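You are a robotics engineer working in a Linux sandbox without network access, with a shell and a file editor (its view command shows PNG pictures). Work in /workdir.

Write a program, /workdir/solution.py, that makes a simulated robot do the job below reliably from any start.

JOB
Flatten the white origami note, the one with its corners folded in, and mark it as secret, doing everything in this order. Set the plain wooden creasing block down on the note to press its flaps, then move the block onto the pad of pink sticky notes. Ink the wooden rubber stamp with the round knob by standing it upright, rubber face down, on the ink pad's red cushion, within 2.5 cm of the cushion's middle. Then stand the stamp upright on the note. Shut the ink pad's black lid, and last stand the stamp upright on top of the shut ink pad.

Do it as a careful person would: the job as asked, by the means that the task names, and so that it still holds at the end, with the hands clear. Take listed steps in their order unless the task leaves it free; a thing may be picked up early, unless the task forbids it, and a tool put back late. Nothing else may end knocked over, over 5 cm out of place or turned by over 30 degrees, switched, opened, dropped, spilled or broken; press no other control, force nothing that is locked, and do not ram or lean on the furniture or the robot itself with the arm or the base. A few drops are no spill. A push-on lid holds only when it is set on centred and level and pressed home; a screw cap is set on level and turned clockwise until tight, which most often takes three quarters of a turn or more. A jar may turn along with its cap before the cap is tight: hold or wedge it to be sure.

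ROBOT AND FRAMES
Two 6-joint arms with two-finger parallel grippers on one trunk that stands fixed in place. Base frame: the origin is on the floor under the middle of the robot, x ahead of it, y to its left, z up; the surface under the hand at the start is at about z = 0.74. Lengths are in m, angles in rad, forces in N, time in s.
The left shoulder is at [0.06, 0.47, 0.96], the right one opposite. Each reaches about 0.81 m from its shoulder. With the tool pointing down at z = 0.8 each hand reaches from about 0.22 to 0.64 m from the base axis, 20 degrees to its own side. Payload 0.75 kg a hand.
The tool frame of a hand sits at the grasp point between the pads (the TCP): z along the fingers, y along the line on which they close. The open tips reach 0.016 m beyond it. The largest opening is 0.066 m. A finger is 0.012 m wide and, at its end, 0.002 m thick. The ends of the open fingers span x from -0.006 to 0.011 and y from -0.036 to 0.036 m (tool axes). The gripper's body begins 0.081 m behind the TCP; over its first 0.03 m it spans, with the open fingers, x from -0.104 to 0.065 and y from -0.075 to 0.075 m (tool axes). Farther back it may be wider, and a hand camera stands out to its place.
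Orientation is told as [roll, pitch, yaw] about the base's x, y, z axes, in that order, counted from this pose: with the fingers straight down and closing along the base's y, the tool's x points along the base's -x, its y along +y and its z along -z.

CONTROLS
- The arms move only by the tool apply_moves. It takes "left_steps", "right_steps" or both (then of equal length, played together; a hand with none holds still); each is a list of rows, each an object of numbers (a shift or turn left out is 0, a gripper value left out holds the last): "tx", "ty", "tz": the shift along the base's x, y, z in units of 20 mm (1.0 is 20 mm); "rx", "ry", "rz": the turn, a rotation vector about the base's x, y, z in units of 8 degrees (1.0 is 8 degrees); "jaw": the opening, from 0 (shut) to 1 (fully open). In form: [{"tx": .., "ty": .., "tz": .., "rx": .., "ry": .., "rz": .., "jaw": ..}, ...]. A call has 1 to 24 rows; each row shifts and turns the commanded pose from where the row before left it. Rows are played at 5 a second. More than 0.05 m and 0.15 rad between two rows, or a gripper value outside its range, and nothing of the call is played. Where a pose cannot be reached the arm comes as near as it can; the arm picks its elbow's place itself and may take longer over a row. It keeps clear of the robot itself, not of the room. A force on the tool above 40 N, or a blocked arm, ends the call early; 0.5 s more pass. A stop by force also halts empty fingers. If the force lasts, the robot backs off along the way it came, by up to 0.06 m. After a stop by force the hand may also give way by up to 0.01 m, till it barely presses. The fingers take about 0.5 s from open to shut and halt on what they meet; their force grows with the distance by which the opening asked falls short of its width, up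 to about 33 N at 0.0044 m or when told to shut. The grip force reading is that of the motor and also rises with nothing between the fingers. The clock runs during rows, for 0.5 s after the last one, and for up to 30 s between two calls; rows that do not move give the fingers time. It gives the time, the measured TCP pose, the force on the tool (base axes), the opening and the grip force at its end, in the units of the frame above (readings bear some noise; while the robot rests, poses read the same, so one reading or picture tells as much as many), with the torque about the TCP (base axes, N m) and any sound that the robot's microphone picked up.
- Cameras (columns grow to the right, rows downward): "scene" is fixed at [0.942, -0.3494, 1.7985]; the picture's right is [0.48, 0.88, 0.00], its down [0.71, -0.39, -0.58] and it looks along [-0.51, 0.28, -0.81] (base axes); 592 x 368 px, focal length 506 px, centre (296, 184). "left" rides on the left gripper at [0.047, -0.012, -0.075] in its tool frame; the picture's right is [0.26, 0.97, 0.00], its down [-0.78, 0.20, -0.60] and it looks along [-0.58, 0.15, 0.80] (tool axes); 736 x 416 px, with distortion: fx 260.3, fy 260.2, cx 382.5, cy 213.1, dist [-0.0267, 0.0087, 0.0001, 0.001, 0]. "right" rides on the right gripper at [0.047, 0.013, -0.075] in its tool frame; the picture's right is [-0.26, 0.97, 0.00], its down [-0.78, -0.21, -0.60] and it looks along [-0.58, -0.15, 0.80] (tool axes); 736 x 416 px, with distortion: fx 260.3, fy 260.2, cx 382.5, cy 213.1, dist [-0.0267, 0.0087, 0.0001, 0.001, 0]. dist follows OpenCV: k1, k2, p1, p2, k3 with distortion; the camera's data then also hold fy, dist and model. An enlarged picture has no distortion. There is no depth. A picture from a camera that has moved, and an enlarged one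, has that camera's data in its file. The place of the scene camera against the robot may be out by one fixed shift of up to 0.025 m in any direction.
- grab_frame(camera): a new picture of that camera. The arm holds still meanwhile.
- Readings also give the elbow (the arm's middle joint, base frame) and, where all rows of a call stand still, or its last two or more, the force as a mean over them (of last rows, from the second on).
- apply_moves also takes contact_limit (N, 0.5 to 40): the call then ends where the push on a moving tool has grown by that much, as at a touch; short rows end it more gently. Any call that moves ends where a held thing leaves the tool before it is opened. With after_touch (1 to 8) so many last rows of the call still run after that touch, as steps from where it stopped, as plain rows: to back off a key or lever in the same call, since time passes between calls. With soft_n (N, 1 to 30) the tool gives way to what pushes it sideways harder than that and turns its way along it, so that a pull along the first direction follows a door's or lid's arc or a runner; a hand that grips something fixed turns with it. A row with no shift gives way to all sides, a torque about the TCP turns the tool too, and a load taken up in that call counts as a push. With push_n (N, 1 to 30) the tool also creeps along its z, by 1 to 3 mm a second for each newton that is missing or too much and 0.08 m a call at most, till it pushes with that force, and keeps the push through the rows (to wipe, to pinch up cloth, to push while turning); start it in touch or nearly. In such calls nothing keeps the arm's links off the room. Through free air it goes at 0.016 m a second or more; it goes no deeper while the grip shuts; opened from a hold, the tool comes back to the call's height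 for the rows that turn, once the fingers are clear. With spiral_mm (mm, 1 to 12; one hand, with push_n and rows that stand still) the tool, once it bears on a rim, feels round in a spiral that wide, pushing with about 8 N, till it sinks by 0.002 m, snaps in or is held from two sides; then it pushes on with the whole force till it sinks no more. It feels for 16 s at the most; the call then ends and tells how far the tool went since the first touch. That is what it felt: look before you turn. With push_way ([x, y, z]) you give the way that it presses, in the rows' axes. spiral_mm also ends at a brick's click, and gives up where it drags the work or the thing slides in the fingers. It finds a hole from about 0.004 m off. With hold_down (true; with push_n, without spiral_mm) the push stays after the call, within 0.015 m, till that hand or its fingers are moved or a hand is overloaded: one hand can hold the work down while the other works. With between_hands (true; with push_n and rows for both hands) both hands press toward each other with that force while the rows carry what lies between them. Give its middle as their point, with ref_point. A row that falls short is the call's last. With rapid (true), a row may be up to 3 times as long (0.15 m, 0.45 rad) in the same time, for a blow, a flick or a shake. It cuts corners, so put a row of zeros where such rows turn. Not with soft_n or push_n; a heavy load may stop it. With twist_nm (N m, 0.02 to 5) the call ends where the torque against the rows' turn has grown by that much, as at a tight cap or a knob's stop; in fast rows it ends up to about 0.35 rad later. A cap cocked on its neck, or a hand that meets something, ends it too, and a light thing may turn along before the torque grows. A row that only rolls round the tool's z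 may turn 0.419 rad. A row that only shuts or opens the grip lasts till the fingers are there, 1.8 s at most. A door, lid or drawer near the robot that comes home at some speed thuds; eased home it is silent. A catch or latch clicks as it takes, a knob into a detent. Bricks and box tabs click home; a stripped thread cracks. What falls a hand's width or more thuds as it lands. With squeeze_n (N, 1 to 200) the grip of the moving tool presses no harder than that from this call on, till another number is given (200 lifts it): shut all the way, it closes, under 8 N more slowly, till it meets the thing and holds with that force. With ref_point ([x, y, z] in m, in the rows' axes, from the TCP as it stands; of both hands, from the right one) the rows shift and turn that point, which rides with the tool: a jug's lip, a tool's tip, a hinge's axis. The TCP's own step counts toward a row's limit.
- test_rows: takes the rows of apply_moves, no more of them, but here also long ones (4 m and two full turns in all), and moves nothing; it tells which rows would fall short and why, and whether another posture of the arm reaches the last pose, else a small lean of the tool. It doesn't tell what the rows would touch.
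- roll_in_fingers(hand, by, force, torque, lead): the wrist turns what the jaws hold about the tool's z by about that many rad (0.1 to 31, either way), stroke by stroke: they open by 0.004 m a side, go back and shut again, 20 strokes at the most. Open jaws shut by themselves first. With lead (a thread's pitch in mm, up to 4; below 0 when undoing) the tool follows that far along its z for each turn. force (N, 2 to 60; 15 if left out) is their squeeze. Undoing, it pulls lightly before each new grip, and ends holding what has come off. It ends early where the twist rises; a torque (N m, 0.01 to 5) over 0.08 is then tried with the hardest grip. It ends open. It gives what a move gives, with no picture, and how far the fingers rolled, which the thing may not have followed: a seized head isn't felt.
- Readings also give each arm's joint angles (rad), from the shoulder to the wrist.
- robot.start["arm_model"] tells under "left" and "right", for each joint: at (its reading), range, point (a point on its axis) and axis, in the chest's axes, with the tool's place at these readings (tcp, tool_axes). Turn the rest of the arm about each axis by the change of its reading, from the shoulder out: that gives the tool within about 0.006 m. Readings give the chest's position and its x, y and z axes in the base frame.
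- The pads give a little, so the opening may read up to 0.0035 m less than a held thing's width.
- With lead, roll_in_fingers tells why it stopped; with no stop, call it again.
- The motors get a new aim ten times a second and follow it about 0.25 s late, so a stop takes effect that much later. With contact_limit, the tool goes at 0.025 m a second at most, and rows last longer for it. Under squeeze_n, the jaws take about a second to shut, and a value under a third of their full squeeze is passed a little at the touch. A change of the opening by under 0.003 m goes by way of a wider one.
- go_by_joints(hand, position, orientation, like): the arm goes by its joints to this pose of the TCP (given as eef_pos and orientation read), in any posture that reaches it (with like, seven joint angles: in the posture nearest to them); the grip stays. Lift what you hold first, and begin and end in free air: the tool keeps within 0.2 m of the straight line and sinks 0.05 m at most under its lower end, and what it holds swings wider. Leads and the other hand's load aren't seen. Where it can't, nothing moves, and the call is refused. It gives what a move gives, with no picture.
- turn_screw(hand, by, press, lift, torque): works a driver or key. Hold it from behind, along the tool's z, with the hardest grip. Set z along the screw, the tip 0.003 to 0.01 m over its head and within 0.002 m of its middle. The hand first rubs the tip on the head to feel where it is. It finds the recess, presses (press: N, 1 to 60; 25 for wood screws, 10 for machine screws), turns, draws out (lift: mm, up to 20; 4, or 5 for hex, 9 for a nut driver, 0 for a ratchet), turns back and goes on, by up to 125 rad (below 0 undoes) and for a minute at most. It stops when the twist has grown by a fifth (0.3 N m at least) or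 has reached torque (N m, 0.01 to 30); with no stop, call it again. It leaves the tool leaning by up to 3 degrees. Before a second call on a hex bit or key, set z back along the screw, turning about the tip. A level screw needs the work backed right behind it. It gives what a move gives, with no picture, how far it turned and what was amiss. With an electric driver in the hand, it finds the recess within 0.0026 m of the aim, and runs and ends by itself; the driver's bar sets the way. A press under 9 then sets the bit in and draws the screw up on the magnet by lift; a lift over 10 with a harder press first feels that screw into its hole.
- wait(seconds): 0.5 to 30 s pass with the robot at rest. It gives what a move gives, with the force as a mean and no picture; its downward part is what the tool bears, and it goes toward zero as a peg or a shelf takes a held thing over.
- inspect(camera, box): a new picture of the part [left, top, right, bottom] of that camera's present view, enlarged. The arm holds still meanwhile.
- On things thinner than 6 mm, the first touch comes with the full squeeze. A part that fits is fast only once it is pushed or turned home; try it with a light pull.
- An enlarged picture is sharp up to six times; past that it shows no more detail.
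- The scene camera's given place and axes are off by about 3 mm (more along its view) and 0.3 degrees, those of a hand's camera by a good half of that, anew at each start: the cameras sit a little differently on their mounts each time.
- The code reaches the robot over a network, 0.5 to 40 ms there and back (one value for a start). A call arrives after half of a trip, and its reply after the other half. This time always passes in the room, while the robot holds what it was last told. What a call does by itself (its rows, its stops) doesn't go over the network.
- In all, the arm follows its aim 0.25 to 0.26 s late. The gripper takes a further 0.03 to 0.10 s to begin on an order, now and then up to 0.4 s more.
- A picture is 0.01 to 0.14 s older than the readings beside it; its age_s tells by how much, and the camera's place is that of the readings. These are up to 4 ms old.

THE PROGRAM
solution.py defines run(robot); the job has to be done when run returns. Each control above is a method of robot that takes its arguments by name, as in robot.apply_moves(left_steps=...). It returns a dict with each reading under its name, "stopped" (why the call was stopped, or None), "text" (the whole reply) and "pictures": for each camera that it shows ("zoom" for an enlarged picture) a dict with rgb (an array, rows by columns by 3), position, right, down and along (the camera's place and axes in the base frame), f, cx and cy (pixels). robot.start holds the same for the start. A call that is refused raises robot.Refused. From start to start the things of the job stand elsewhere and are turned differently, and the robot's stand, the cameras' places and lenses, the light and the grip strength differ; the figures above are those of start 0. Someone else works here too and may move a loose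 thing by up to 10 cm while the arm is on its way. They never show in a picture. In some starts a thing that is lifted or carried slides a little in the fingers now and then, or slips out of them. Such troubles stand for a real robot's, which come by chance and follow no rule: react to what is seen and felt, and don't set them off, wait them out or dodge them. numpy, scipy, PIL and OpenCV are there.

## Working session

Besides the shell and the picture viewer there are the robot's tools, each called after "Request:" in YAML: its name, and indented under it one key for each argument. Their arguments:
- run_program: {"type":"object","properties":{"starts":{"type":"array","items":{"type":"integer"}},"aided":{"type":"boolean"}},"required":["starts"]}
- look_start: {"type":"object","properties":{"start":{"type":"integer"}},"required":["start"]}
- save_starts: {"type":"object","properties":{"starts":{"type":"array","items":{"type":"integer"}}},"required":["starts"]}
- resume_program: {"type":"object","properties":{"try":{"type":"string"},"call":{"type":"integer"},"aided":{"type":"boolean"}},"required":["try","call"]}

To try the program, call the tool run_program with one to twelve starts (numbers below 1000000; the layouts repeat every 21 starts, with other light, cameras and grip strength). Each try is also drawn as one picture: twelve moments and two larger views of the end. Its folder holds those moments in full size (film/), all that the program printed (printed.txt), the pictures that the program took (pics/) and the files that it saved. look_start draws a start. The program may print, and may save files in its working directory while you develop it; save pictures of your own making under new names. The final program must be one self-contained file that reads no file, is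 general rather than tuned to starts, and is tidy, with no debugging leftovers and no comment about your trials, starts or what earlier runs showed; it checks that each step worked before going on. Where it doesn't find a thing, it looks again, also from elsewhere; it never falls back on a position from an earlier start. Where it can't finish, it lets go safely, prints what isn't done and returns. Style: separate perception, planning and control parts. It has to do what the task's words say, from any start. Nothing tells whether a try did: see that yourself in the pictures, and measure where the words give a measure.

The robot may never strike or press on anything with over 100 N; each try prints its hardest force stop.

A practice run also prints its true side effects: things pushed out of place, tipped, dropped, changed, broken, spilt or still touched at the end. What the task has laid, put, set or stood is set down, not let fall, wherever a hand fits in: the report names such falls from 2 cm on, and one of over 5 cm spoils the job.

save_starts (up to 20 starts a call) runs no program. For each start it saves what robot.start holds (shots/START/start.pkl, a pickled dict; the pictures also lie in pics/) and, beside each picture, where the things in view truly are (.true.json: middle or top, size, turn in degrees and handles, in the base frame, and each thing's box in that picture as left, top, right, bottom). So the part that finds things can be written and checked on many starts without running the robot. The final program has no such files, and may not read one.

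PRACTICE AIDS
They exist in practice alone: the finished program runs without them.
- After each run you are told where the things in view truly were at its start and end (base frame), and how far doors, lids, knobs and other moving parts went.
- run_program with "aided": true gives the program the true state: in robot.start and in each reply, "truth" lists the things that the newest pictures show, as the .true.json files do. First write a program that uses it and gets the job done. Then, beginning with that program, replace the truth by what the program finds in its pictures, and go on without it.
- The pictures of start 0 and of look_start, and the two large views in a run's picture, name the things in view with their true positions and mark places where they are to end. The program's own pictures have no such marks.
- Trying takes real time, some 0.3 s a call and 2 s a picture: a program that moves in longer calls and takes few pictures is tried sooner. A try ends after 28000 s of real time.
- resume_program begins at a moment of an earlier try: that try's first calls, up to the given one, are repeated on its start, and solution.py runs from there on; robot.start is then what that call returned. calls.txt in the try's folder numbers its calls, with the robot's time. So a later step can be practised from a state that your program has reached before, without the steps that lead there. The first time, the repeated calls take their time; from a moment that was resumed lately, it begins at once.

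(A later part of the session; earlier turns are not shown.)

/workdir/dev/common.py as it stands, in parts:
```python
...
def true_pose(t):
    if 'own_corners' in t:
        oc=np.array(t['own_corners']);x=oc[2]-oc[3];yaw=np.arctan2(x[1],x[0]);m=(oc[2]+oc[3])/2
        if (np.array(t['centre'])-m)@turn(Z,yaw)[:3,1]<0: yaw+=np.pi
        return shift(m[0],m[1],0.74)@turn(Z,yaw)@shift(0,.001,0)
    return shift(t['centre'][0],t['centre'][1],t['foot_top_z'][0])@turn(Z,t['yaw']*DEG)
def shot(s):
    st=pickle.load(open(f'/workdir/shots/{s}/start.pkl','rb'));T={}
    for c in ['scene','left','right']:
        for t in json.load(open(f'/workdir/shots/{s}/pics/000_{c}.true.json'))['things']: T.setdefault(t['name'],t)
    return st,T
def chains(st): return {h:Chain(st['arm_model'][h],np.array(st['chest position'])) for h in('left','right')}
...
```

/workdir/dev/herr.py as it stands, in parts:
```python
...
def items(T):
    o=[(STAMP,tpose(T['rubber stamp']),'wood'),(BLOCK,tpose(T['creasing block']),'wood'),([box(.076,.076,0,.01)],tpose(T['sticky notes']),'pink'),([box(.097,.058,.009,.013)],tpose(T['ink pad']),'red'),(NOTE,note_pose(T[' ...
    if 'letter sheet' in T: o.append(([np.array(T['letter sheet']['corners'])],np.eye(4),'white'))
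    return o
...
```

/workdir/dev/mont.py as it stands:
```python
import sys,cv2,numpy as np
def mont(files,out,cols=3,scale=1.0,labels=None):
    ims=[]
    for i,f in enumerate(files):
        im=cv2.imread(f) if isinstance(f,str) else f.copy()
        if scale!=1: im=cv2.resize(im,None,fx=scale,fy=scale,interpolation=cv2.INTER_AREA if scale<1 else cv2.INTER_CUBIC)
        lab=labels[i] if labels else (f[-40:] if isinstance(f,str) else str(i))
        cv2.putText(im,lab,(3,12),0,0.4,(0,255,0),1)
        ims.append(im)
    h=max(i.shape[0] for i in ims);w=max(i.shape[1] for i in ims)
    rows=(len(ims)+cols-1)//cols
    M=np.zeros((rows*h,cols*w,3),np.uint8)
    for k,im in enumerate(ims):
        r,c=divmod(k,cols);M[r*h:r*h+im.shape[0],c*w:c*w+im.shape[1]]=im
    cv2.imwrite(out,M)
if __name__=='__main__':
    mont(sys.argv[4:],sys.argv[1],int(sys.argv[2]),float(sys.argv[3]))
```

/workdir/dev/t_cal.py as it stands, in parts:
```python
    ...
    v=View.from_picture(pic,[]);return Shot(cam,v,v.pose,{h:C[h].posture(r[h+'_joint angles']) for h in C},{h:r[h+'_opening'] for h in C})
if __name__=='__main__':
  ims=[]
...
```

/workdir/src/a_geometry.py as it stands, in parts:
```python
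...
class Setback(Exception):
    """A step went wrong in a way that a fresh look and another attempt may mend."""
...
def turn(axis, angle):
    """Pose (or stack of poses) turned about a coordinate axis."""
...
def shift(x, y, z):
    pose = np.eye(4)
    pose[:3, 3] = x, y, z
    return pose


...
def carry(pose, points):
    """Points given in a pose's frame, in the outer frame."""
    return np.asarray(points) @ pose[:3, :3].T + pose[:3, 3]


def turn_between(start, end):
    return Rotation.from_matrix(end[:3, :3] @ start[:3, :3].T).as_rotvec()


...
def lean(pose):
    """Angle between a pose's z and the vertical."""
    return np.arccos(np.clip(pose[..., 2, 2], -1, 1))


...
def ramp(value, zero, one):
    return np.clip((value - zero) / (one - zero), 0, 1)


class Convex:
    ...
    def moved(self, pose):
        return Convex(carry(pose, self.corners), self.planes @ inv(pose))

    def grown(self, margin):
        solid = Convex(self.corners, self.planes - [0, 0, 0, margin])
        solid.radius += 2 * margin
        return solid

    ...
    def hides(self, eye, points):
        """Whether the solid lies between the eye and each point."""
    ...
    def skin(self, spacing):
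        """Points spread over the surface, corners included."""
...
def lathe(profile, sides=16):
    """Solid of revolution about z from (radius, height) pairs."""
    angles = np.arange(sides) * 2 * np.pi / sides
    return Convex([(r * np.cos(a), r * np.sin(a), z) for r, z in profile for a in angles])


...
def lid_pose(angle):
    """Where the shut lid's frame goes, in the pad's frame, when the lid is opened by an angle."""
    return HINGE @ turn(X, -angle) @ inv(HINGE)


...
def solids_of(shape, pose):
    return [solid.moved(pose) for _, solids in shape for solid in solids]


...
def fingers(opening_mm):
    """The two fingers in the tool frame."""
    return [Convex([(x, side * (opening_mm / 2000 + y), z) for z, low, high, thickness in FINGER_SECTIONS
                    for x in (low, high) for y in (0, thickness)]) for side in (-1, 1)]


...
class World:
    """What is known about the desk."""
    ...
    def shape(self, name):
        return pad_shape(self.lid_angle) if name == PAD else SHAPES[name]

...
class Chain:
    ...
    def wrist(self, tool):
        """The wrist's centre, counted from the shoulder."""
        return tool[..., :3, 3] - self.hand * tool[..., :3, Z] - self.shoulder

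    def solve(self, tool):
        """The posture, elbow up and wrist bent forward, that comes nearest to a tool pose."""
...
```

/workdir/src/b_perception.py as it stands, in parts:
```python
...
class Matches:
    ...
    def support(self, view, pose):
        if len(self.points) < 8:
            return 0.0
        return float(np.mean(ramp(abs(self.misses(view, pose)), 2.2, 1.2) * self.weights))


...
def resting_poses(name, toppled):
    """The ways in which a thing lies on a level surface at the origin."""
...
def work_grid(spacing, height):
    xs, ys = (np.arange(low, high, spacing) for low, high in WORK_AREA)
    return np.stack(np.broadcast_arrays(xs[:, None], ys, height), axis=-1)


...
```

```bash
cd /workdir && cat > dev/an4.py <<'E'
from common import *
import collections
D=collections.defaultdict(list)
for s in range(40):
    st,T=shot(s)
    if s<40: print(s,np.round(st['pictures']['scene']['position'],2),end='; ' if s%5<4 else '\n')
    if not all(n in T for n in THINGS): continue
    P=np.array([T[n]['centre'][:2] for n in THINGS],np.float32);H=cv2.convexHull(P)
    for n,t in T.items():
        if n in THINGS or 'lid' in n and 'pad' in n: continue
        d=-cv2.pointPolygonTest(H*1000,(t['centre'][0]*1000,t['centre'][1]*1000),True)/1000
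        D[n].append((d,t.get('foot_top_z',[0,t.get('top_z',0)])[1],*t['centre'][:2],max(t.get('size',[0]))))
for n,v in sorted(D.items(),key=lambda e:min(e[1])[0]):
    v=np.array(v);print(f'{n:22s} n={len(v):2d} mind {v[:,0].min():.3f} top {v[:,1].max():.3f} size {v[:,4].max():.2f} x {v[:,2].min():.2f}..{v[:,2].max():.2f} y {v[:,3].min():.2f}..{v[:,3].max():.2f}')
st,T=shot(0);C=chains(st);print(C['left'].limits,C['left'].crank,C['left'].signs,C['right'].signs)
E
python3 dev/an4.py; cat dev/fric.py
```

```text
0 [ 0.94 -0.35  1.8 ]; 1 [ 0.37 -1.06  1.46]; 2 [0.77 0.26 1.54]; 3 [ 0.68 -0.38  1.55]; 4 [0.62 0.72 1.74]
5 [0.67 0.34 1.5 ]; 6 [0.93 0.21 1.39]; 7 [ 0.91 -0.06  1.36]; 8 [1.   0.14 1.45]; 9 [0.54 0.74 1.74]
10 [ 1.21 -0.36  1.44]; 11 [0.87 0.15 1.39]; 12 [0.74 0.38 1.39]; 13 [-0.15 -0.35  1.56]; 14 [ 0.91 -0.42  1.31]
15 [0.63 0.47 1.42]; 16 [0.83 0.4  1.27]; 17 [ 0.74 -0.65  1.79]; 18 [ 0.85 -0.65  1.68]; 19 [ 0.93 -0.71  1.55]
20 [ 0.77 -0.55  1.36]; 21 [ 0.91 -0.08  1.43]; 22 [0.7  0.41 1.39]; 23 [0.8  0.32 1.48]; 24 [ 0.86 -0.44  1.4 ]
25 [0.63 0.4  1.52]; 26 [0.89 0.19 1.41]; 27 [1.17 0.05 1.69]; 28 [ 0.72 -0.52  1.35]; 29 [ 0.9  -0.04  1.5 ]
30 [ 0.83 -0.35  1.46]; 31 [0.83 0.18 1.36]; 32 [0.87 0.02 1.43]; 33 [ 0.7  -0.76  1.7 ]; 34 [ 0.8  -0.54  1.36]
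35 [0.33 0.66 1.29]; 36 [-0.03 -0.35  1.47]; 37 [0.7  0.29 1.47]; 38 [0.92 0.3  1.35]; 39 [ 0.91 -0.15  1.39]
pencil pot             n=39 mind 0.073 top 0.835 size 0.10 x 0.31..0.66 y -0.45..-0.27
pencil                 n=39 mind 0.080 top 0.910 size 0.17 x 0.33..0.68 y -0.45..-0.26
colored pencil         n=39 mind 0.086 top 0.907 size 0.17 x 0.33..0.68 y -0.46..-0.27
eraser                 n=30 mind 0.096 top 0.759 size 0.06 x 0.28..0.66 y -0.79..-0.31
tape roll              n=38 mind 0.139 top 0.809 size 0.06 x 0.26..0.68 y -0.52..-0.36
tape spool             n=31 mind 0.142 top 0.796 size 0.04 x 0.26..0.37 y -0.53..-0.42
tape dispenser         n=38 mind 0.142 top 0.796 size 0.12 x 0.26..0.68 y -0.53..-0.36
pen cap                n=28 mind 0.146 top 0.751 size 0.04 x 0.21..0.65 y -0.52..-0.39
black pen              n=15 mind 0.208 top 0.751 size 0.13 x 0.19..0.30 y -0.57..-0.47
letter sheet           n=19 mind 0.217 top 0.741 size 0.00 x 0.37..0.67 y 0.25..0.42
ruler                  n= 3 mind 0.251 top 0.743 size 0.31 x 0.57..0.75 y 0.16..0.45
hole punch             n= 1 mind 0.272 top 0.785 size 0.12 x 0.69..0.69 y 0.40..0.40
hole punch lever       n= 1 mind 0.280 top 0.000 size 0.00 x 0.70..0.70 y 0.40..0.40
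crayon case lid        n= 4 mind 0.310 top 0.000 size 0.00 x 0.83..0.87 y -0.30..-0.23
used-up tape core      n= 4 mind 0.383 top 0.759 size 0.03 x 0.20..0.27 y -0.65..-0.62
index card             n= 1 mind 0.492 top 0.740 size 0.00 x 0.39..0.39 y -0.61..-0.61
paste brush            n= 1 mind 0.567 top 0.751 size 0.17 x 0.57..0.57 y -0.72..-0.72
paste tub              n= 1 mind 0.588 top 0.770 size 0.07 x 0.72..0.72 y -0.73..-0.73
sketch pad             n= 1 mind 0.787 top 0.753 size 0.21 x 0.45..0.45 y -0.93..-0.93
[[-3.05  3.05]
 [-1.82  1.22]
 [ 0.03  3.11]
 [-3.05  3.05]
 [-1.83  2.2 ]
 [-3.05  3.05]] 0.19595184840932606 [-1.  1.  1. -1.  1. -1.] [1. 1. 1. 1. 1. 1.]
import sys; sys.path.insert(0,'dev')
from an1 import *
rows=[];K=0
for s in [5,14,15,20]:
    D=pickle.load(open(f'runs/004_start{s}/log.pkl','rb'));st=D['start']
    for h in SH:
        m=st['arm_model'][h];cmd=[pose(st,h)[0]+[0.001,0,0.005],DOWN.copy()]
        for e in D['log']:
            if e['kind']!='move' or e['h']!=h:continue
            q=np.array(e['read'][h+'_joint angles'])
            qb=ik(m,cmd[0]+0.6*e['d'],rotv(0.6*e['w'])@cmd[1],q)
            cmd=[cmd[0]+e['d'],rotv(e['w'])@cmd[1]];qc=ik(m,*cmd,q)
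            if abs(q[5])<0.35: continue
            sg=np.array([-1,1,1,-1,1,-1]) if h=='left' else np.ones(6)
            p,R=fk(m,q);w=p-0.2*R[:,2];rw=np.linalg.norm(w[:2]-SH[h]);re=.0596*np.cos(q[1])+.3*np.sin(q[1]);rt=np.linalg.norm(p[:2]-SH[h])
            rows.append((K,(qc-q)[IDX]*sg,(qc-qb)[IDX]*sg,np.linalg.inv(jac(m,q))[:,:3]*sg[:,None],[0,.3*re+.6*rw+.4*rt,.6*rw+.4*rt-re,0,rt-rw,0]))
        K+=1
def res(x):
    o=[]
    for k,lag,dq,Ji,g in rows:
        g=np.array(g);a,b,c,d=x[:24].reshape(4,6);r=lag+Ji@x[24+3*k:27+3*k]-(a+b*g+(c+d*g)*np.sign(dq)*(1+x[48+k]))
        o.append(r*(abs(dq)>0.015))
    return np.array(o)
o=least_squares(lambda x:np.r_[res(x).ravel(),x[:48]*0.05,x[48:]*.01],np.zeros(56),loss='soft_l1',f_scale=0.002)
print(o.x[:24].reshape(4,6)*1e3,o.x[24:48].reshape(-1,3)*1e3,o.x[48:]);r=res(o.x);print([ (np.round(np.sqrt((r[:,i][r[:,i]!=0]**2).mean())*1e3,1),(r[:,i]!=0).sum()) for i in range(6)])
```

```bash
cd /workdir && cat > src/c_planning.py <<'E'


# ======================================================================================
# Planning
# ======================================================================================

BARRED = 100.0  # cost of what cannot be done
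AMPLE = 0.04  # clearance beyond which nothing is gained
CARRY_HEIGHT = 0.04  # of a carried thing's underside over the desk
TRAVEL_HEIGHT = 0.12  # of an empty hand's grasp point over the desk
TIP_GAP = 0.004  # between the fingertips and the surface under a grasped block
APPROACH_OPENING = 0.06
HEADINGS = np.arange(0, 360, 15)


@lru_cache(maxsize=None)
def hand_points(opening_mm):
    return np.vstack([solid.skin(0.012) for solid in fingers(opening_mm)]
                     + [solid.skin(0.022) for solid in HAND_BODY + [HAND_CAMERA]])


@lru_cache(maxsize=None)
def thing_points(name):
    return np.vstack([solid.skin(0.012) for solid in solids_of(SHAPES[name], np.eye(4))])


def spread_over(poses, points):
    """The points as carried by each of a stack of poses."""
    return points @ np.swapaxes(poses[:, :3, :3], 1, 2) + poses[:, None, :3, 3]


def clearance(points, solids):
    """For each row of points, the least distance to any of the solids."""
    least = np.full(points.shape[:-1], AMPLE)
    lowest, highest = points.min((0, 1)), points.max((0, 1))
    for solid in solids:
        low, high = solid.corners.min(0) - AMPLE, solid.corners.max(0) + AMPLE
        if (low < highest).all() and (high > lowest).all():
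            near = ((points > low) & (points < high)).all(-1)
            least[near] = np.minimum(least[near], solid.distance(points[near]))
    return least.min(-1)


def crowding(room):
    return 8 * ramp(room, 0.03, 0.002) ** 3 + BARRED * ramp(room, 0.002, 0)


def strain(arm, tools):
    """Cost of holding each tool pose; it grows toward full stretch, the joints' ends and a straight wrist."""
    postures = arm.chain.solve(tools) - arm.offsets
    stretch = norm(arm.chain.wrist(tools), axis=-1) / (arm.chain.upper + arm.chain.fore)
    room = np.minimum(postures - arm.chain.limits[:, 0], arm.chain.limits[:, 1] - postures).min(-1)
    forearm_roll, bend, wrist_roll = np.moveaxis(abs(postures[..., 3:]), -1, 0)
    return (2 * ramp(stretch, 0.88, 0.99) ** 2 + 3 * ramp(room, 0.2, 0.02) ** 2 + 4 * ramp(bend, 0.6, 0.2) ** 2
            + 0.2 * forearm_roll ** 2 + 0.06 * wrist_roll ** 2
            + BARRED * ((stretch > 0.99) | (room < 0.02) | (bend < 0.2) | (forearm_roll > 2.3)))


def attitudes(headings, tilts, leans=(0,)):
    """Tool orientations by heading, tilt about the closing line and lean of that line, in degrees."""
    heading, tilt, sideways = (grid.ravel() * DEG for grid in np.meshgrid(headings, tilts, leans))
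    return turn(Z, heading) @ turn(X, sideways) @ turn(Y, -tilt) @ TOOL_DOWN, tilt, sideways


def underside(name, pose):
    return carry(pose, thing_points(name))[:, Z].min()


def footprint(pose):
    """Level frame under the block's middle, with x along the block, whichever face it lies on."""
    level = turn(Z, np.arctan2(pose[Y, X], pose[X, X]))
    points = carry(inv(level) @ pose, thing_points(BLOCK))
    x, y, _ = (points.min(0) + points.max(0)) / 2
    return level @ shift(x, y, points[:, Z].min())


def grasps_of(name, pose):
    """Tool poses in a thing's frame by which it can be held, and their costs."""
    if name == STAMP:
        lying = lean(pose) > 45 * DEG
        turns, tilt, sideways = attitudes(HEADINGS, range(-90 if lying else 0, 91 if lying else 61, 10), (-12, 0, 12))
        grasps = shift(0, 0, KNOB_HEIGHT) @ turns @ shift(0, 0, -0.005 if lying else 0.002)
        return grasps, tilt ** 2 + 10 * sideways ** 2
    turns, tilt, sideways = attitudes((0, 180), range(-30, 51, 10), (-20, -10, 0, 10, 20))
    turns = turns @ shift(0, 0, -TIP_REACH / 2)
    tips = np.vstack([finger.corners for finger in fingers(round(APPROACH_OPENING * 1000))])
    turns[:, Z, 3] += TIP_GAP - spread_over(turns, tips)[..., Z].min(1)
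    offsets = (-0.02, 0, 0.02)
    return (np.vstack([inv(pose) @ footprint(pose) @ shift(along, 0, 0) @ turns for along in offsets]),
            np.concatenate([1.5 * tilt ** 2 + 14 * abs(sideways) + 80 * abs(along) for along in offsets]))


def goals_at(world, name, places, place_costs, misfit=0.0):
    """Resting poses of a thing at each place and heading; `misfit` is the cost of lying across a place's x."""
    rest = inv(footprint(world.poses[name])) @ world.poses[name] if name == BLOCK else np.eye(4)
    rest = max(resting_poses(name, False) + resting_poses(name, True), key=lambda pose: pose[Z, :3] @ rest[Z, :3])
    poses = np.array(places)[:, None] @ turn(Z, HEADINGS * DEG) @ rest
    costs = np.array(place_costs)[:, None] + misfit * np.sin(HEADINGS * DEG) ** 2
    return poses.reshape(-1, 4, 4), costs.ravel()


def goals_on(world, name, target):
    """Poses in which a thing may be left on a target, and their costs."""
    if target == NOTE and name == BLOCK:
        spots, misfit = [(0, 0.004, 0)], 16.0  # where the tips of the flaps meet
    elif target == NOTE:
        spots, misfit = [(0, 0.004, 0), (-0.03, 0.004, 3), (0.03, 0.004, 3), (0, -0.025, 3), (0, 0.035, 3)], 0.5
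    elif target == PAD and world.lid_angle > 0:
        spots, misfit = [(0, -0.004, 0), (-0.013, -0.004, 2), (0.013, -0.004, 2), (0, -0.011, 1.5)], 1.0
    else:
        spots, misfit = [(0, 0, 0), (-0.012, 0, 2), (0.012, 0, 2), (0, -0.01, 2), (0, 0.01, 2)], 0.3 * (target == PAD)
    base = world.poses[target]
    top = world.support(base[:3, 3])[1] - base[Z, 3]
    return goals_at(world, name, [base @ shift(x, y, top) for x, y, _ in spots], [cost for *_, cost in spots], misfit)


def hover_over(name, pose, grasp):
    """The tool's pose while it holds a thing at carrying height over a resting pose."""
    return shift(0, 0, max(0.025, DESK_Z + CARRY_HEIGHT - underside(name, pose))) @ pose @ grasp


def at_height(tool, height):
    """A tool pose raised, if need be, to a height over the desk."""
    return shift(0, 0, max(0, DESK_Z + height - tool[Z, 3])) @ tool


@dataclass
class Transfer:
    """One pick and place. `stopover` is where the thing is left if one grasp cannot take it to the target."""
    side: str
    grasp: np.ndarray
    cost: float
    stopover: np.ndarray = None


class Planner:
    """Chooses arms, grasps, goals and routes. Of an arm it reads chain, offsets, posture, tool and opening."""

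    def __init__(self, world, arms):
        self.world, self.arms = world, arms

    def hold_costs(self, side, name, poses, grasps):
        """Cost of coming down on a thing and holding it, for each of its poses (all on one level) and each grasp."""
        tools = (poses[:, None] @ grasps).reshape(-1, 4, 4)
        keys = (tools.reshape(-1, 16) @ np.sqrt(np.arange(2, 18))).round(7)
        _, first, back = np.unique(keys, return_index=True, return_inverse=True)
        tools, floor = tools[first], underside(name, poses[0])
        solids = [solid for solid in self.world.solids(without=(name, NOTE)) if solid.corners[:, Z].max() > floor + 0.003]
        hand = hand_points(round(APPROACH_OPENING * 1000))
        costs = strain(self.arms[side], tools)
        in_reach = np.flatnonzero(costs < BARRED)
        for start in range(0, len(in_reach), 300):
            chosen = in_reach[start:start + 300]
            points = spread_over(tools[chosen], hand)
            room = np.minimum(clearance(points, solids), clearance(points + [0, 0, 0.035], solids))
            room = np.minimum(room, points[:, hand[:, Z] < -0.05, Z].min(1) - DESK_Z)
            costs[chosen] += crowding(room) + BARRED * (points[..., Z].min(1) < floor + 0.001)
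        return costs[back].reshape(len(poses), len(grasps))

    def leave_costs(self, side, name, goals, grasps):
        """Cost of leaving a thing at each goal from each grasp."""
        poses, costs = goals
        lifted = spread_over(poses, thing_points(name)) + [0, 0, 0.025]
        costs = costs + crowding(clearance(lifted, self.world.solids(without=(name, NOTE))))
        return self.hold_costs(side, name, poses, grasps) + costs[:, None]

    def stopovers(self, name, bare_desk, count=10):
        """Goals on free parts of the desk that both arms reach well."""
        spots = work_grid(0.02, DESK_Z).reshape(-1, 3)
        room = np.min([solid.distance(spots + [0, 0, height]) for solid in self.world.solids(without=(name,))
                       for height in (0, 0.07)], axis=0)
        farthest = np.max([norm((spots - arm.chain.shoulder)[:, :2], axis=1) for arm in self.arms.values()], axis=0)
        costs = (4 * ramp(room, 0.09, 0.05) ** 2 + BARRED * (room < 0.05) + 3 * (1 - bare_desk(spots))
                 + 2 * norm(spots - self.world.poses[name][:3, 3], axis=1))
        ranks, chosen = costs + 3 * ramp(farthest, 0.55, 0.75), []
        for _ in range(count):
            chosen.append(ranks.argmin())
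            ranks[norm(spots - spots[chosen[-1]], axis=1) < 0.05] = np.inf
        return goals_at(self.world, name, [shift(*spot) for spot in spots[chosen]], costs[chosen])

    def transfer(self, name, target, bare_desk, stopover_cost):
        """The next pick and place that brings a thing to a target."""
        pose = self.world.poses[name]
        grasps, grasp_costs = grasps_of(name, pose)
        goals = goals_on(self.world, name, target)
        take = {side: self.hold_costs(side, name, pose[None], grasps)[0] + grasp_costs for side in self.arms}
        leave = {side: self.leave_costs(side, name, goals, grasps).min(0) for side in self.arms}
        plans = [Transfer(side, grasps[costs.argmin()], costs.min())
                 for side in self.arms for costs in [take[side] + leave[side]]]
        if min(plan.cost for plan in plans) > stopover_cost + 2:
            stops = self.stopovers(name, bare_desk)
            at_stop = {side: self.leave_costs(side, name, stops, grasps) for side in self.arms}
            onward = np.min([(at_stop[side] + grasp_costs + leave[side]).min(1) for side in self.arms], axis=0)
            for side in self.arms:
                costs = take[side] + at_stop[side] + (onward - stops[1])[:, None] + stopover_cost
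                stop, grasp = np.unravel_index(costs.argmin(), costs.shape)
                plans.append(Transfer(side, grasps[grasp], costs.min(), stops[0][stop]))
        best = min(plans, key=lambda plan: plan.cost)
        if best.cost >= BARRED:
            raise Setback(f"no hand can take the {name} to the {target}")
        return best

    def goal(self, side, name, grasp, goals):
        """The best of the goals for a thing that is already held; None if none is within reach."""
        costs = self.leave_costs(side, name, goals, grasp[None])[:, 0]
        costs += [1.5 * norm(turn_between(self.world.poses[name], pose)) ** 0.5 for pose in goals[0]]
        return goals[0][costs.argmin()] if costs.min() < BARRED else None

    def route(self, side, end, load=None):
        """Postures that take a hand, and the thing named by `load`, to a pose: up, across or around, and down."""
        arm, start = self.arms[side], self.arms[side].tool
        solids = self.world.solids(without=(load, NOTE))
        for other in self.arms.values():
            solids += other.chain.solids(other.posture, other.opening) if other is not arm else []
        points = hand_points(round(arm.opening * 1000))
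        if load:
            points = np.vstack([points, carry(inv(start) @ self.world.poses[load], thing_points(load))])
        lowest = min(start[Z, 3], end[Z, 3]) - DESK_Z
        if not load and gap(start, end) > 0.04:
            lowest = max(lowest, TRAVEL_HEIGHT)
        detours = [np.zeros(3)] + [radius * turn(Z, angle)[:3, X] for radius in (0.06, 0.12)
                                   for angle in np.arange(8) * np.pi / 4]
        options = sorted((((30 if load else 6) * rise + 8 * norm(detour), rise, detour)
                          for rise in (0, 0.02, 0.04, 0.07, 0.11, 0.16, 0.21) for detour in detours),
                         key=lambda option: option[0])
        best_cost, best = np.inf, None
        for cost, rise, detour in options:
            if cost >= best_cost - 0.3:
                break
            tools = self._path(arm, start, end, lowest + rise, detour)
            swept, postures, strains = spread_over(tools, points), arm.chain.solve(tools), strain(arm, tools)
            risks = crowding(np.minimum(clearance(swept, solids), swept[..., Z].min(1) - DESK_Z) - 0.006)
            leeway = ramp(np.minimum(*(norm(swept - ends, axis=2).max(1) for ends in swept[[0, -1]])), 0.06, 0.03)
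            cost += (np.max(risks - leeway * risks[[0, -1]].max()).clip(0) + strains.max() - strains[[0, -1]].max()
                     + BARRED * (abs(np.diff(postures, axis=0)).max() > 0.8))
            if cost < best_cost:
                best_cost, best = cost, postures
        if best_cost >= BARRED:
            raise Setback(f"the {side} hand has no clear way")
        return best

    @staticmethod
    def _path(arm, start, end, height, detour):
        """Tool poses along a path; across, the tool turns as it does when the joints turn evenly."""
        up, over = at_height(start, height), at_height(end, height)
        share = np.linspace(0, 1, 21)[:, None]
        across = arm.chain.tool(np.linspace(arm.chain.solve(up), arm.chain.solve(over), len(share)))
        across[:, :3, 3] = (1 - share) * up[:3, 3] + share * over[:3, 3] + np.sin(np.pi * share) * detour
        return np.vstack([np.linspace(start, up, 5)[:-1], across, np.linspace(over, end, 5)[1:]])

    def lid_stroke(self):
        """The arm, and the poses of its shut fingers, that push the lid from behind along its arc till it is shut."""
        pad, opened = self.world.poses[PAD], self.world.lid_angle
        lid, others = [LID.moved(pad @ lid_pose(opened))], self.world.solids(without=(PAD, NOTE))
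        outward = (pad @ lid_pose(opened))[:3, Z]
        turns, tilts, _ = attitudes(HEADINGS, range(0, 51, 10))
        best = BARRED, None, None
        for (side, arm), along, run_up in product(self.arms.items(), (0, -0.03, 0.03), (0.022, 0.035, 0.05, 0.065)):
            arc = (pad @ lid_pose(np.linspace(opened, 0, 9)) @ shift(along, -0.022, LID_TOP))[:, :3, 3]
            tips = np.vstack([arc[0] + run_up * outward, arc])
            for attitude, tilt in zip(turns, tilts):
                tools = np.tile(attitude, (len(tips), 1, 1))
                tools[:, :3, 3] = tips - TIP_REACH * attitude[:3, Z] + [0, 0, 0.006 * np.sin(tilt)]
                hooking = max(attitude[:3, Z] @ pad[:3, Y], 0)
                cost = (strain(arm, tools).max() + tilt ** 2 + 6 * hooking ** 2 + 40 * abs(along) + 10 * run_up
                        + 0.5 * (attitude[:3, Y] @ pad[:3, Y]) ** 2)
                if cost < best[0]:
                    points = spread_over(tools, hand_points(0))
                    cost += crowding(clearance(points, others).min()) + crowding(2 * clearance(points[:1], lid)[0])
                    best = min(best, (cost, side, tools), key=lambda option: option[0])
        if best[1] is None:
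            raise Setback("no hand can get behind the lid")
        return best[1:]

    def above_shoulder_line(self, side, heading, distance, height, facing=None, tilt=0.0):
        """A tool pose at a heading and distance from an arm's shoulder, its camera facing outward or a point."""
        x, y, _ = self.arms[side].chain.shoulder
        place = shift(x, y, DESK_Z + height) @ turn(Z, heading) @ shift(distance, 0, 0)
        if facing is not None:
            ahead, left, _ = carry(inv(place), facing)
            place = place @ turn(Z, np.clip(np.arctan2(left, ahead), -2, 2))
        return place @ turn(Y, -tilt) @ TOOL_DOWN

    def parking(self, side, eye):
        """A pose on the arm's own side in which it hides least of the desk from the scene camera."""
        arm, spots = self.arms[side], work_grid(0.03, DESK_Z).reshape(-1, 3)
        weights = np.exp(-(norm(spots - spots.mean(0), axis=1) / 0.3) ** 2)

        def hidden(tool):
            solids = arm.chain.solids(arm.chain.solve(tool), FULL_OPENING)
            return weights @ np.any([solid.grown(0.02).hides(eye, spots) for solid in solids], axis=0)

        outward = np.sign(arm.chain.shoulder[Y])
        tools = [self.above_shoulder_line(side, outward * angle * DEG, 0.29, 0.26) for angle in (-10, 5, 20, 35)]
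        return tools[np.argmin([hidden(tool) + 1.5 * rank for rank, tool in enumerate(tools)])]

    def lookouts(self, side, point):
        """Poses, above everything on the desk, from which a hand's camera sees a point from different sides."""
        x, y, _ = point - self.arms[side].chain.shoulder
        heading, inward = np.arctan2(y, x), -np.sign(self.arms[side].chain.shoulder[Y])
        return [self.above_shoulder_line(side, heading + inward * aside * DEG, distance, 0.23, point, tilt * DEG)
                for aside, distance, tilt in ((-25, 0.5, 0), (20, 0.46, -10), (0, 0.36, 0))]
E
cat > dev/t_plan.py <<'E'
from common import *
class FA:
    def __init__(s,ch): s.chain=ch;s.offsets=np.zeros(6);s.opening=0.06
    @property
    def tool(s): return s.chain.tool(s.posture)
def world_of(s):
    st,T=shot(s)
    for s2 in (s+21,):
        if s2<40:
            for k,v in shot(s2)[1].items(): T.setdefault(k,v)
    w=World({n:true_pose(T[n]) for n in THINGS})
    foot=np.r_[T['pencil pot']['centre'][:2],0.74]
    w.clutter=[lathe(((0.03,0),(0.03,0.095)),12).moved(shift(*foot)),lathe(((0.03,0.095),(0.064,0.175)),12).moved(shift(*foot))]
    return st,w
def desc(g): return f'tilt{np.degrees(np.arccos(-g[2,2])):.0f}/side{np.degrees(np.arcsin(g[2,1])):.0f}'
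def sim(s,w,st,verbose=True):
    C=chains(st);A={h:FA(C[h]) for h in C};P=Planner(w,A);eye=np.array(st['pictures']['scene']['position']);out=[]
    park={h:C[h].solve(P.parking(h,eye)) for h in C}
    for h in C: A[h].posture=park[h]
    def use(h):
        for o in C:
            if o!=h: A[o].posture=P.route(o,C[o].tool(park[o]))[-1]
    t0=time.time()
    try:
      for n,t,sc in [(BLOCK,NOTE,4),(BLOCK,STICKY,4),(STAMP,PAD,4),(STAMP,NOTE,40),(None,None,0),(STAMP,PAD,40)]:
        if n is None:
            h,tools=P.lid_stroke();use(h);A[h].opening=0;A[h].posture=P.route(h,at_height(tools[0],.13))[-1];A[h].opening=.06;w.lid_angle=0
            out.append(f'lid {h[0]} {desc(tools[0])} hook{tools[0][:3,2]@w.poses[PAD][:3,1]:.1f} s{strain(A[h],tools).max():.1f}');continue
        for k in range(4):
            p=P.transfer(n,t,lambda x:np.ones(len(x)),sc);h=p.side;use(h)
            A[h].posture=P.route(h,shift(0,0,.01)@hover_over(n,w.poses[n],p.grasp))[-1]
            A[h].posture=C[h].solve(hover_over(n,w.poses[n],p.grasp));w.poses[n]=A[h].tool@inv(p.grasp);A[h].opening=.03
            g=p.stopover if p.stopover is not None else P.goal(h,n,p.grasp,goals_on(w,n,t))
            r=P.route(h,hover_over(n,g,p.grasp),n);A[h].posture=r[-1];w.poses[n]=g;A[h].opening=.06
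            hi=max(underside(n,x@inv(p.grasp)) for x in C[h].tool(r))-.74
            out.append(f"{n[-5]}>{'desk' if p.stopover is not None else t[-4:]} {h[0]} {p.cost:.1f} {desc(p.grasp)} h{hi*100:.0f}".replace('/side-0','').replace('/side0','').replace('tilt','t'))
            if p.stopover is None: break
    except Setback as e: out.append('!!! '+str(e))
    if verbose or '!!!' in out[-1]: print(s,f'{time.time()-t0:.0f}s',' | '.join(out),flush=True)
if __name__=='__main__':
  for s in map(int,sys.argv[1:]) if sys.argv[1:] else range(21):
    st,w=world_of(s);sim(s,w,st)
E
python3 dev/t_plan.py
```

```text
0 7s b>note r 1.4 t20 h4 | b>otes r 1.7 t30 h6 | s> pad r 2.9 t41/side-12 h4 | s>note l 2.7 t30 h4 | lid l tilt30/side0 hook-0.4 s0.2 | s> pad l 0.8 t30 h4
1 11s !!! the right hand has no clear way
2 7s b>note r 5.2 t20 h4 | b>otes l 0.8 t30 h4 | s> pad r 1.0 t30 h4 | s>note r 1.0 t30 h4 | lid l tilt40/side0 hook-0.5 s0.7 | s> pad r 1.1 t30 h4
3 5s b>note r 0.4 t20 h4 | b>otes l 2.1 t40 h4 | s> pad r 3.1 t32/side-12 h4 | s>note l 1.5 t30 h4 | lid l tilt20/side0 hook-0.3 s0.1 | s> pad l 0.8 t30 h4
4 8s b>note r 0.2 t0 h11 | b>otes l 0.8 t30 h4 | s> pad r 1.9 t32/side12 h4 | s>note l 0.4 t20 h4 | lid l tilt20/side0 hook0.3 s0.3 | s> pad l 0.2 t20 h4
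5 7s b>note r 0.1 t0 h4 | b>otes r 0.8 t30 h6 | s> pad r 1.2 t16/side-12 h11 | s>note r 1.2 t16/side-12 h4 | lid r tilt30/side0 hook-0.4 s0.2 | s> pad r 0.5 t20 h4
6 6s b>note r 5.6 t31/side-10 h4 | b>otes l 0.8 t20 h4 | s> pad l 3.6 t50 h6 | s>note l 1.9 t32/side-12 h4 | lid l tilt40/side0 hook0.0 s1.1 | s> pad l 1.2 t40 h4
7 8s b>note r 0.4 t20 h4 | b>otes l 3.6 t40 h4 | s> pad r 1.8 t32/side-12 h4 | s>note r 1.9 t32/side-12 h4 | lid l tilt30/side0 hook-0.4 s0.2 | s> pad r 0.9 t30 h6
8 19s b>note r 6.6 t20/side-20 h4 | b>otes r 0.2 t0 h4 | s> pad l 0.7 t20 h4 | s>note l 3.2 t41/side12 h4 | lid l tilt0/side0 hook0.0 s0.0 | s> pad l 1.6 t40 h4
9 9s b>note r 0.5 t30 h4 | b>otes l 0.8 t30 h4 | s> pad l 1.4 t30 h4 | s>note l 0.6 t20 h4 | lid l tilt10/side0 hook-0.1 s0.2 | s> pad l 0.3 t20 h4
10 8s b>note r 1.8 t30 h4 | b>otes r 2.1 t30 h6 | s> pad r 0.5 t20 h4 | s>note r 0.4 t20 h4 | lid l tilt40/side0 hook-0.6 s1.1 | s> pad r 0.4 t20 h4
11 19s b>note r 6.3 t31/side10 h4 | b>otes l 2.2 t30 h4 | s> pad r 3.5 t40 h11 | s>note l 1.7 t40 h4 | lid l tilt30/side0 hook-0.0 s0.8 | s> pad l 1.2 t40 h4
12 5s b>note r 0.3 t0 h4 | b>otes l 3.5 t40 h4 | s> pad r 1.2 t32/side-12 h6 | s>note r 1.3 t23/side-12 h4 | lid l tilt30/side0 hook-0.5 s0.5 | s> pad r 0.7 t30 h4
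13 7s b>note r 3.6 t14/side10 h4 | b>otes l 2.1 t30 h4 | s> pad r 0.9 t30 h4 | s>note r 1.0 t30 h4 | lid l tilt30/side0 hook0.0 s0.1 | s> pad r 1.1 t30 h4
14 7s b>note r 0.1 t10 h4 | b>otes l 0.8 t30 h4 | s> pad r 4.6 t51/side12 h4 | s>note l 0.3 t20 h4 | lid l tilt30/side0 hook0.2 s1.3 | s> pad l 0.3 t20 h4
15 7s b>note r 3.1 t10 h4 | b>otes l 0.6 t20 h4 | s> pad r 5.2 t60 h4 | s>note l 1.1 t20 h4 | lid l tilt30/side0 hook-0.5 s0.3 | s> pad l 0.4 t30 h4
16 5s b>note r 0.0 t0 h4 | b>otes r 2.0 t30 h6 | s> pad r 6.2 t32/side-12 h4 | s>note l 2.2 t40 h4 | lid r tilt40/side0 hook-0.2 s1.4 | s> pad r 1.7 t40 h6
17 5s b>note r 3.4 t20 h4 | b>otes l 0.6 t20 h4 | s> pad r 3.2 t50 h4 | s>note l 3.0 t23/side12 h4 | lid l tilt30/side0 hook-0.1 s0.2 | s> pad l 0.7 t30 h4
18 6s b>note r 0.4 t30 h4 | b>otes r 1.1 t30 h6 | s> pad r 1.6 t40 h4 | s>note r 1.6 t40 h4 | lid l tilt40/side0 hook-0.3 s0.9 | s> pad r 1.5 t40 h4
19 9s b>note r 0.7 t30 h6 | b>otes l 0.8 t20 h4 | s> pad r 1.6 t30 h4 | s>note l 1.3 t23/side-12 h11 | lid l tilt30/side0 hook-0.4 s0.3 | s> pad l 0.4 t30 h4
20 6s b>note r 1.7 t30 h4 | b>otes l 1.7 t40 h4 | s> pad r 8.1 t40 h11 | s>note l 3.9 t50 h4 | lid l tilt40/side0 hook-0.1 s1.0 | s> pad l 1.5 t40 h4
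```

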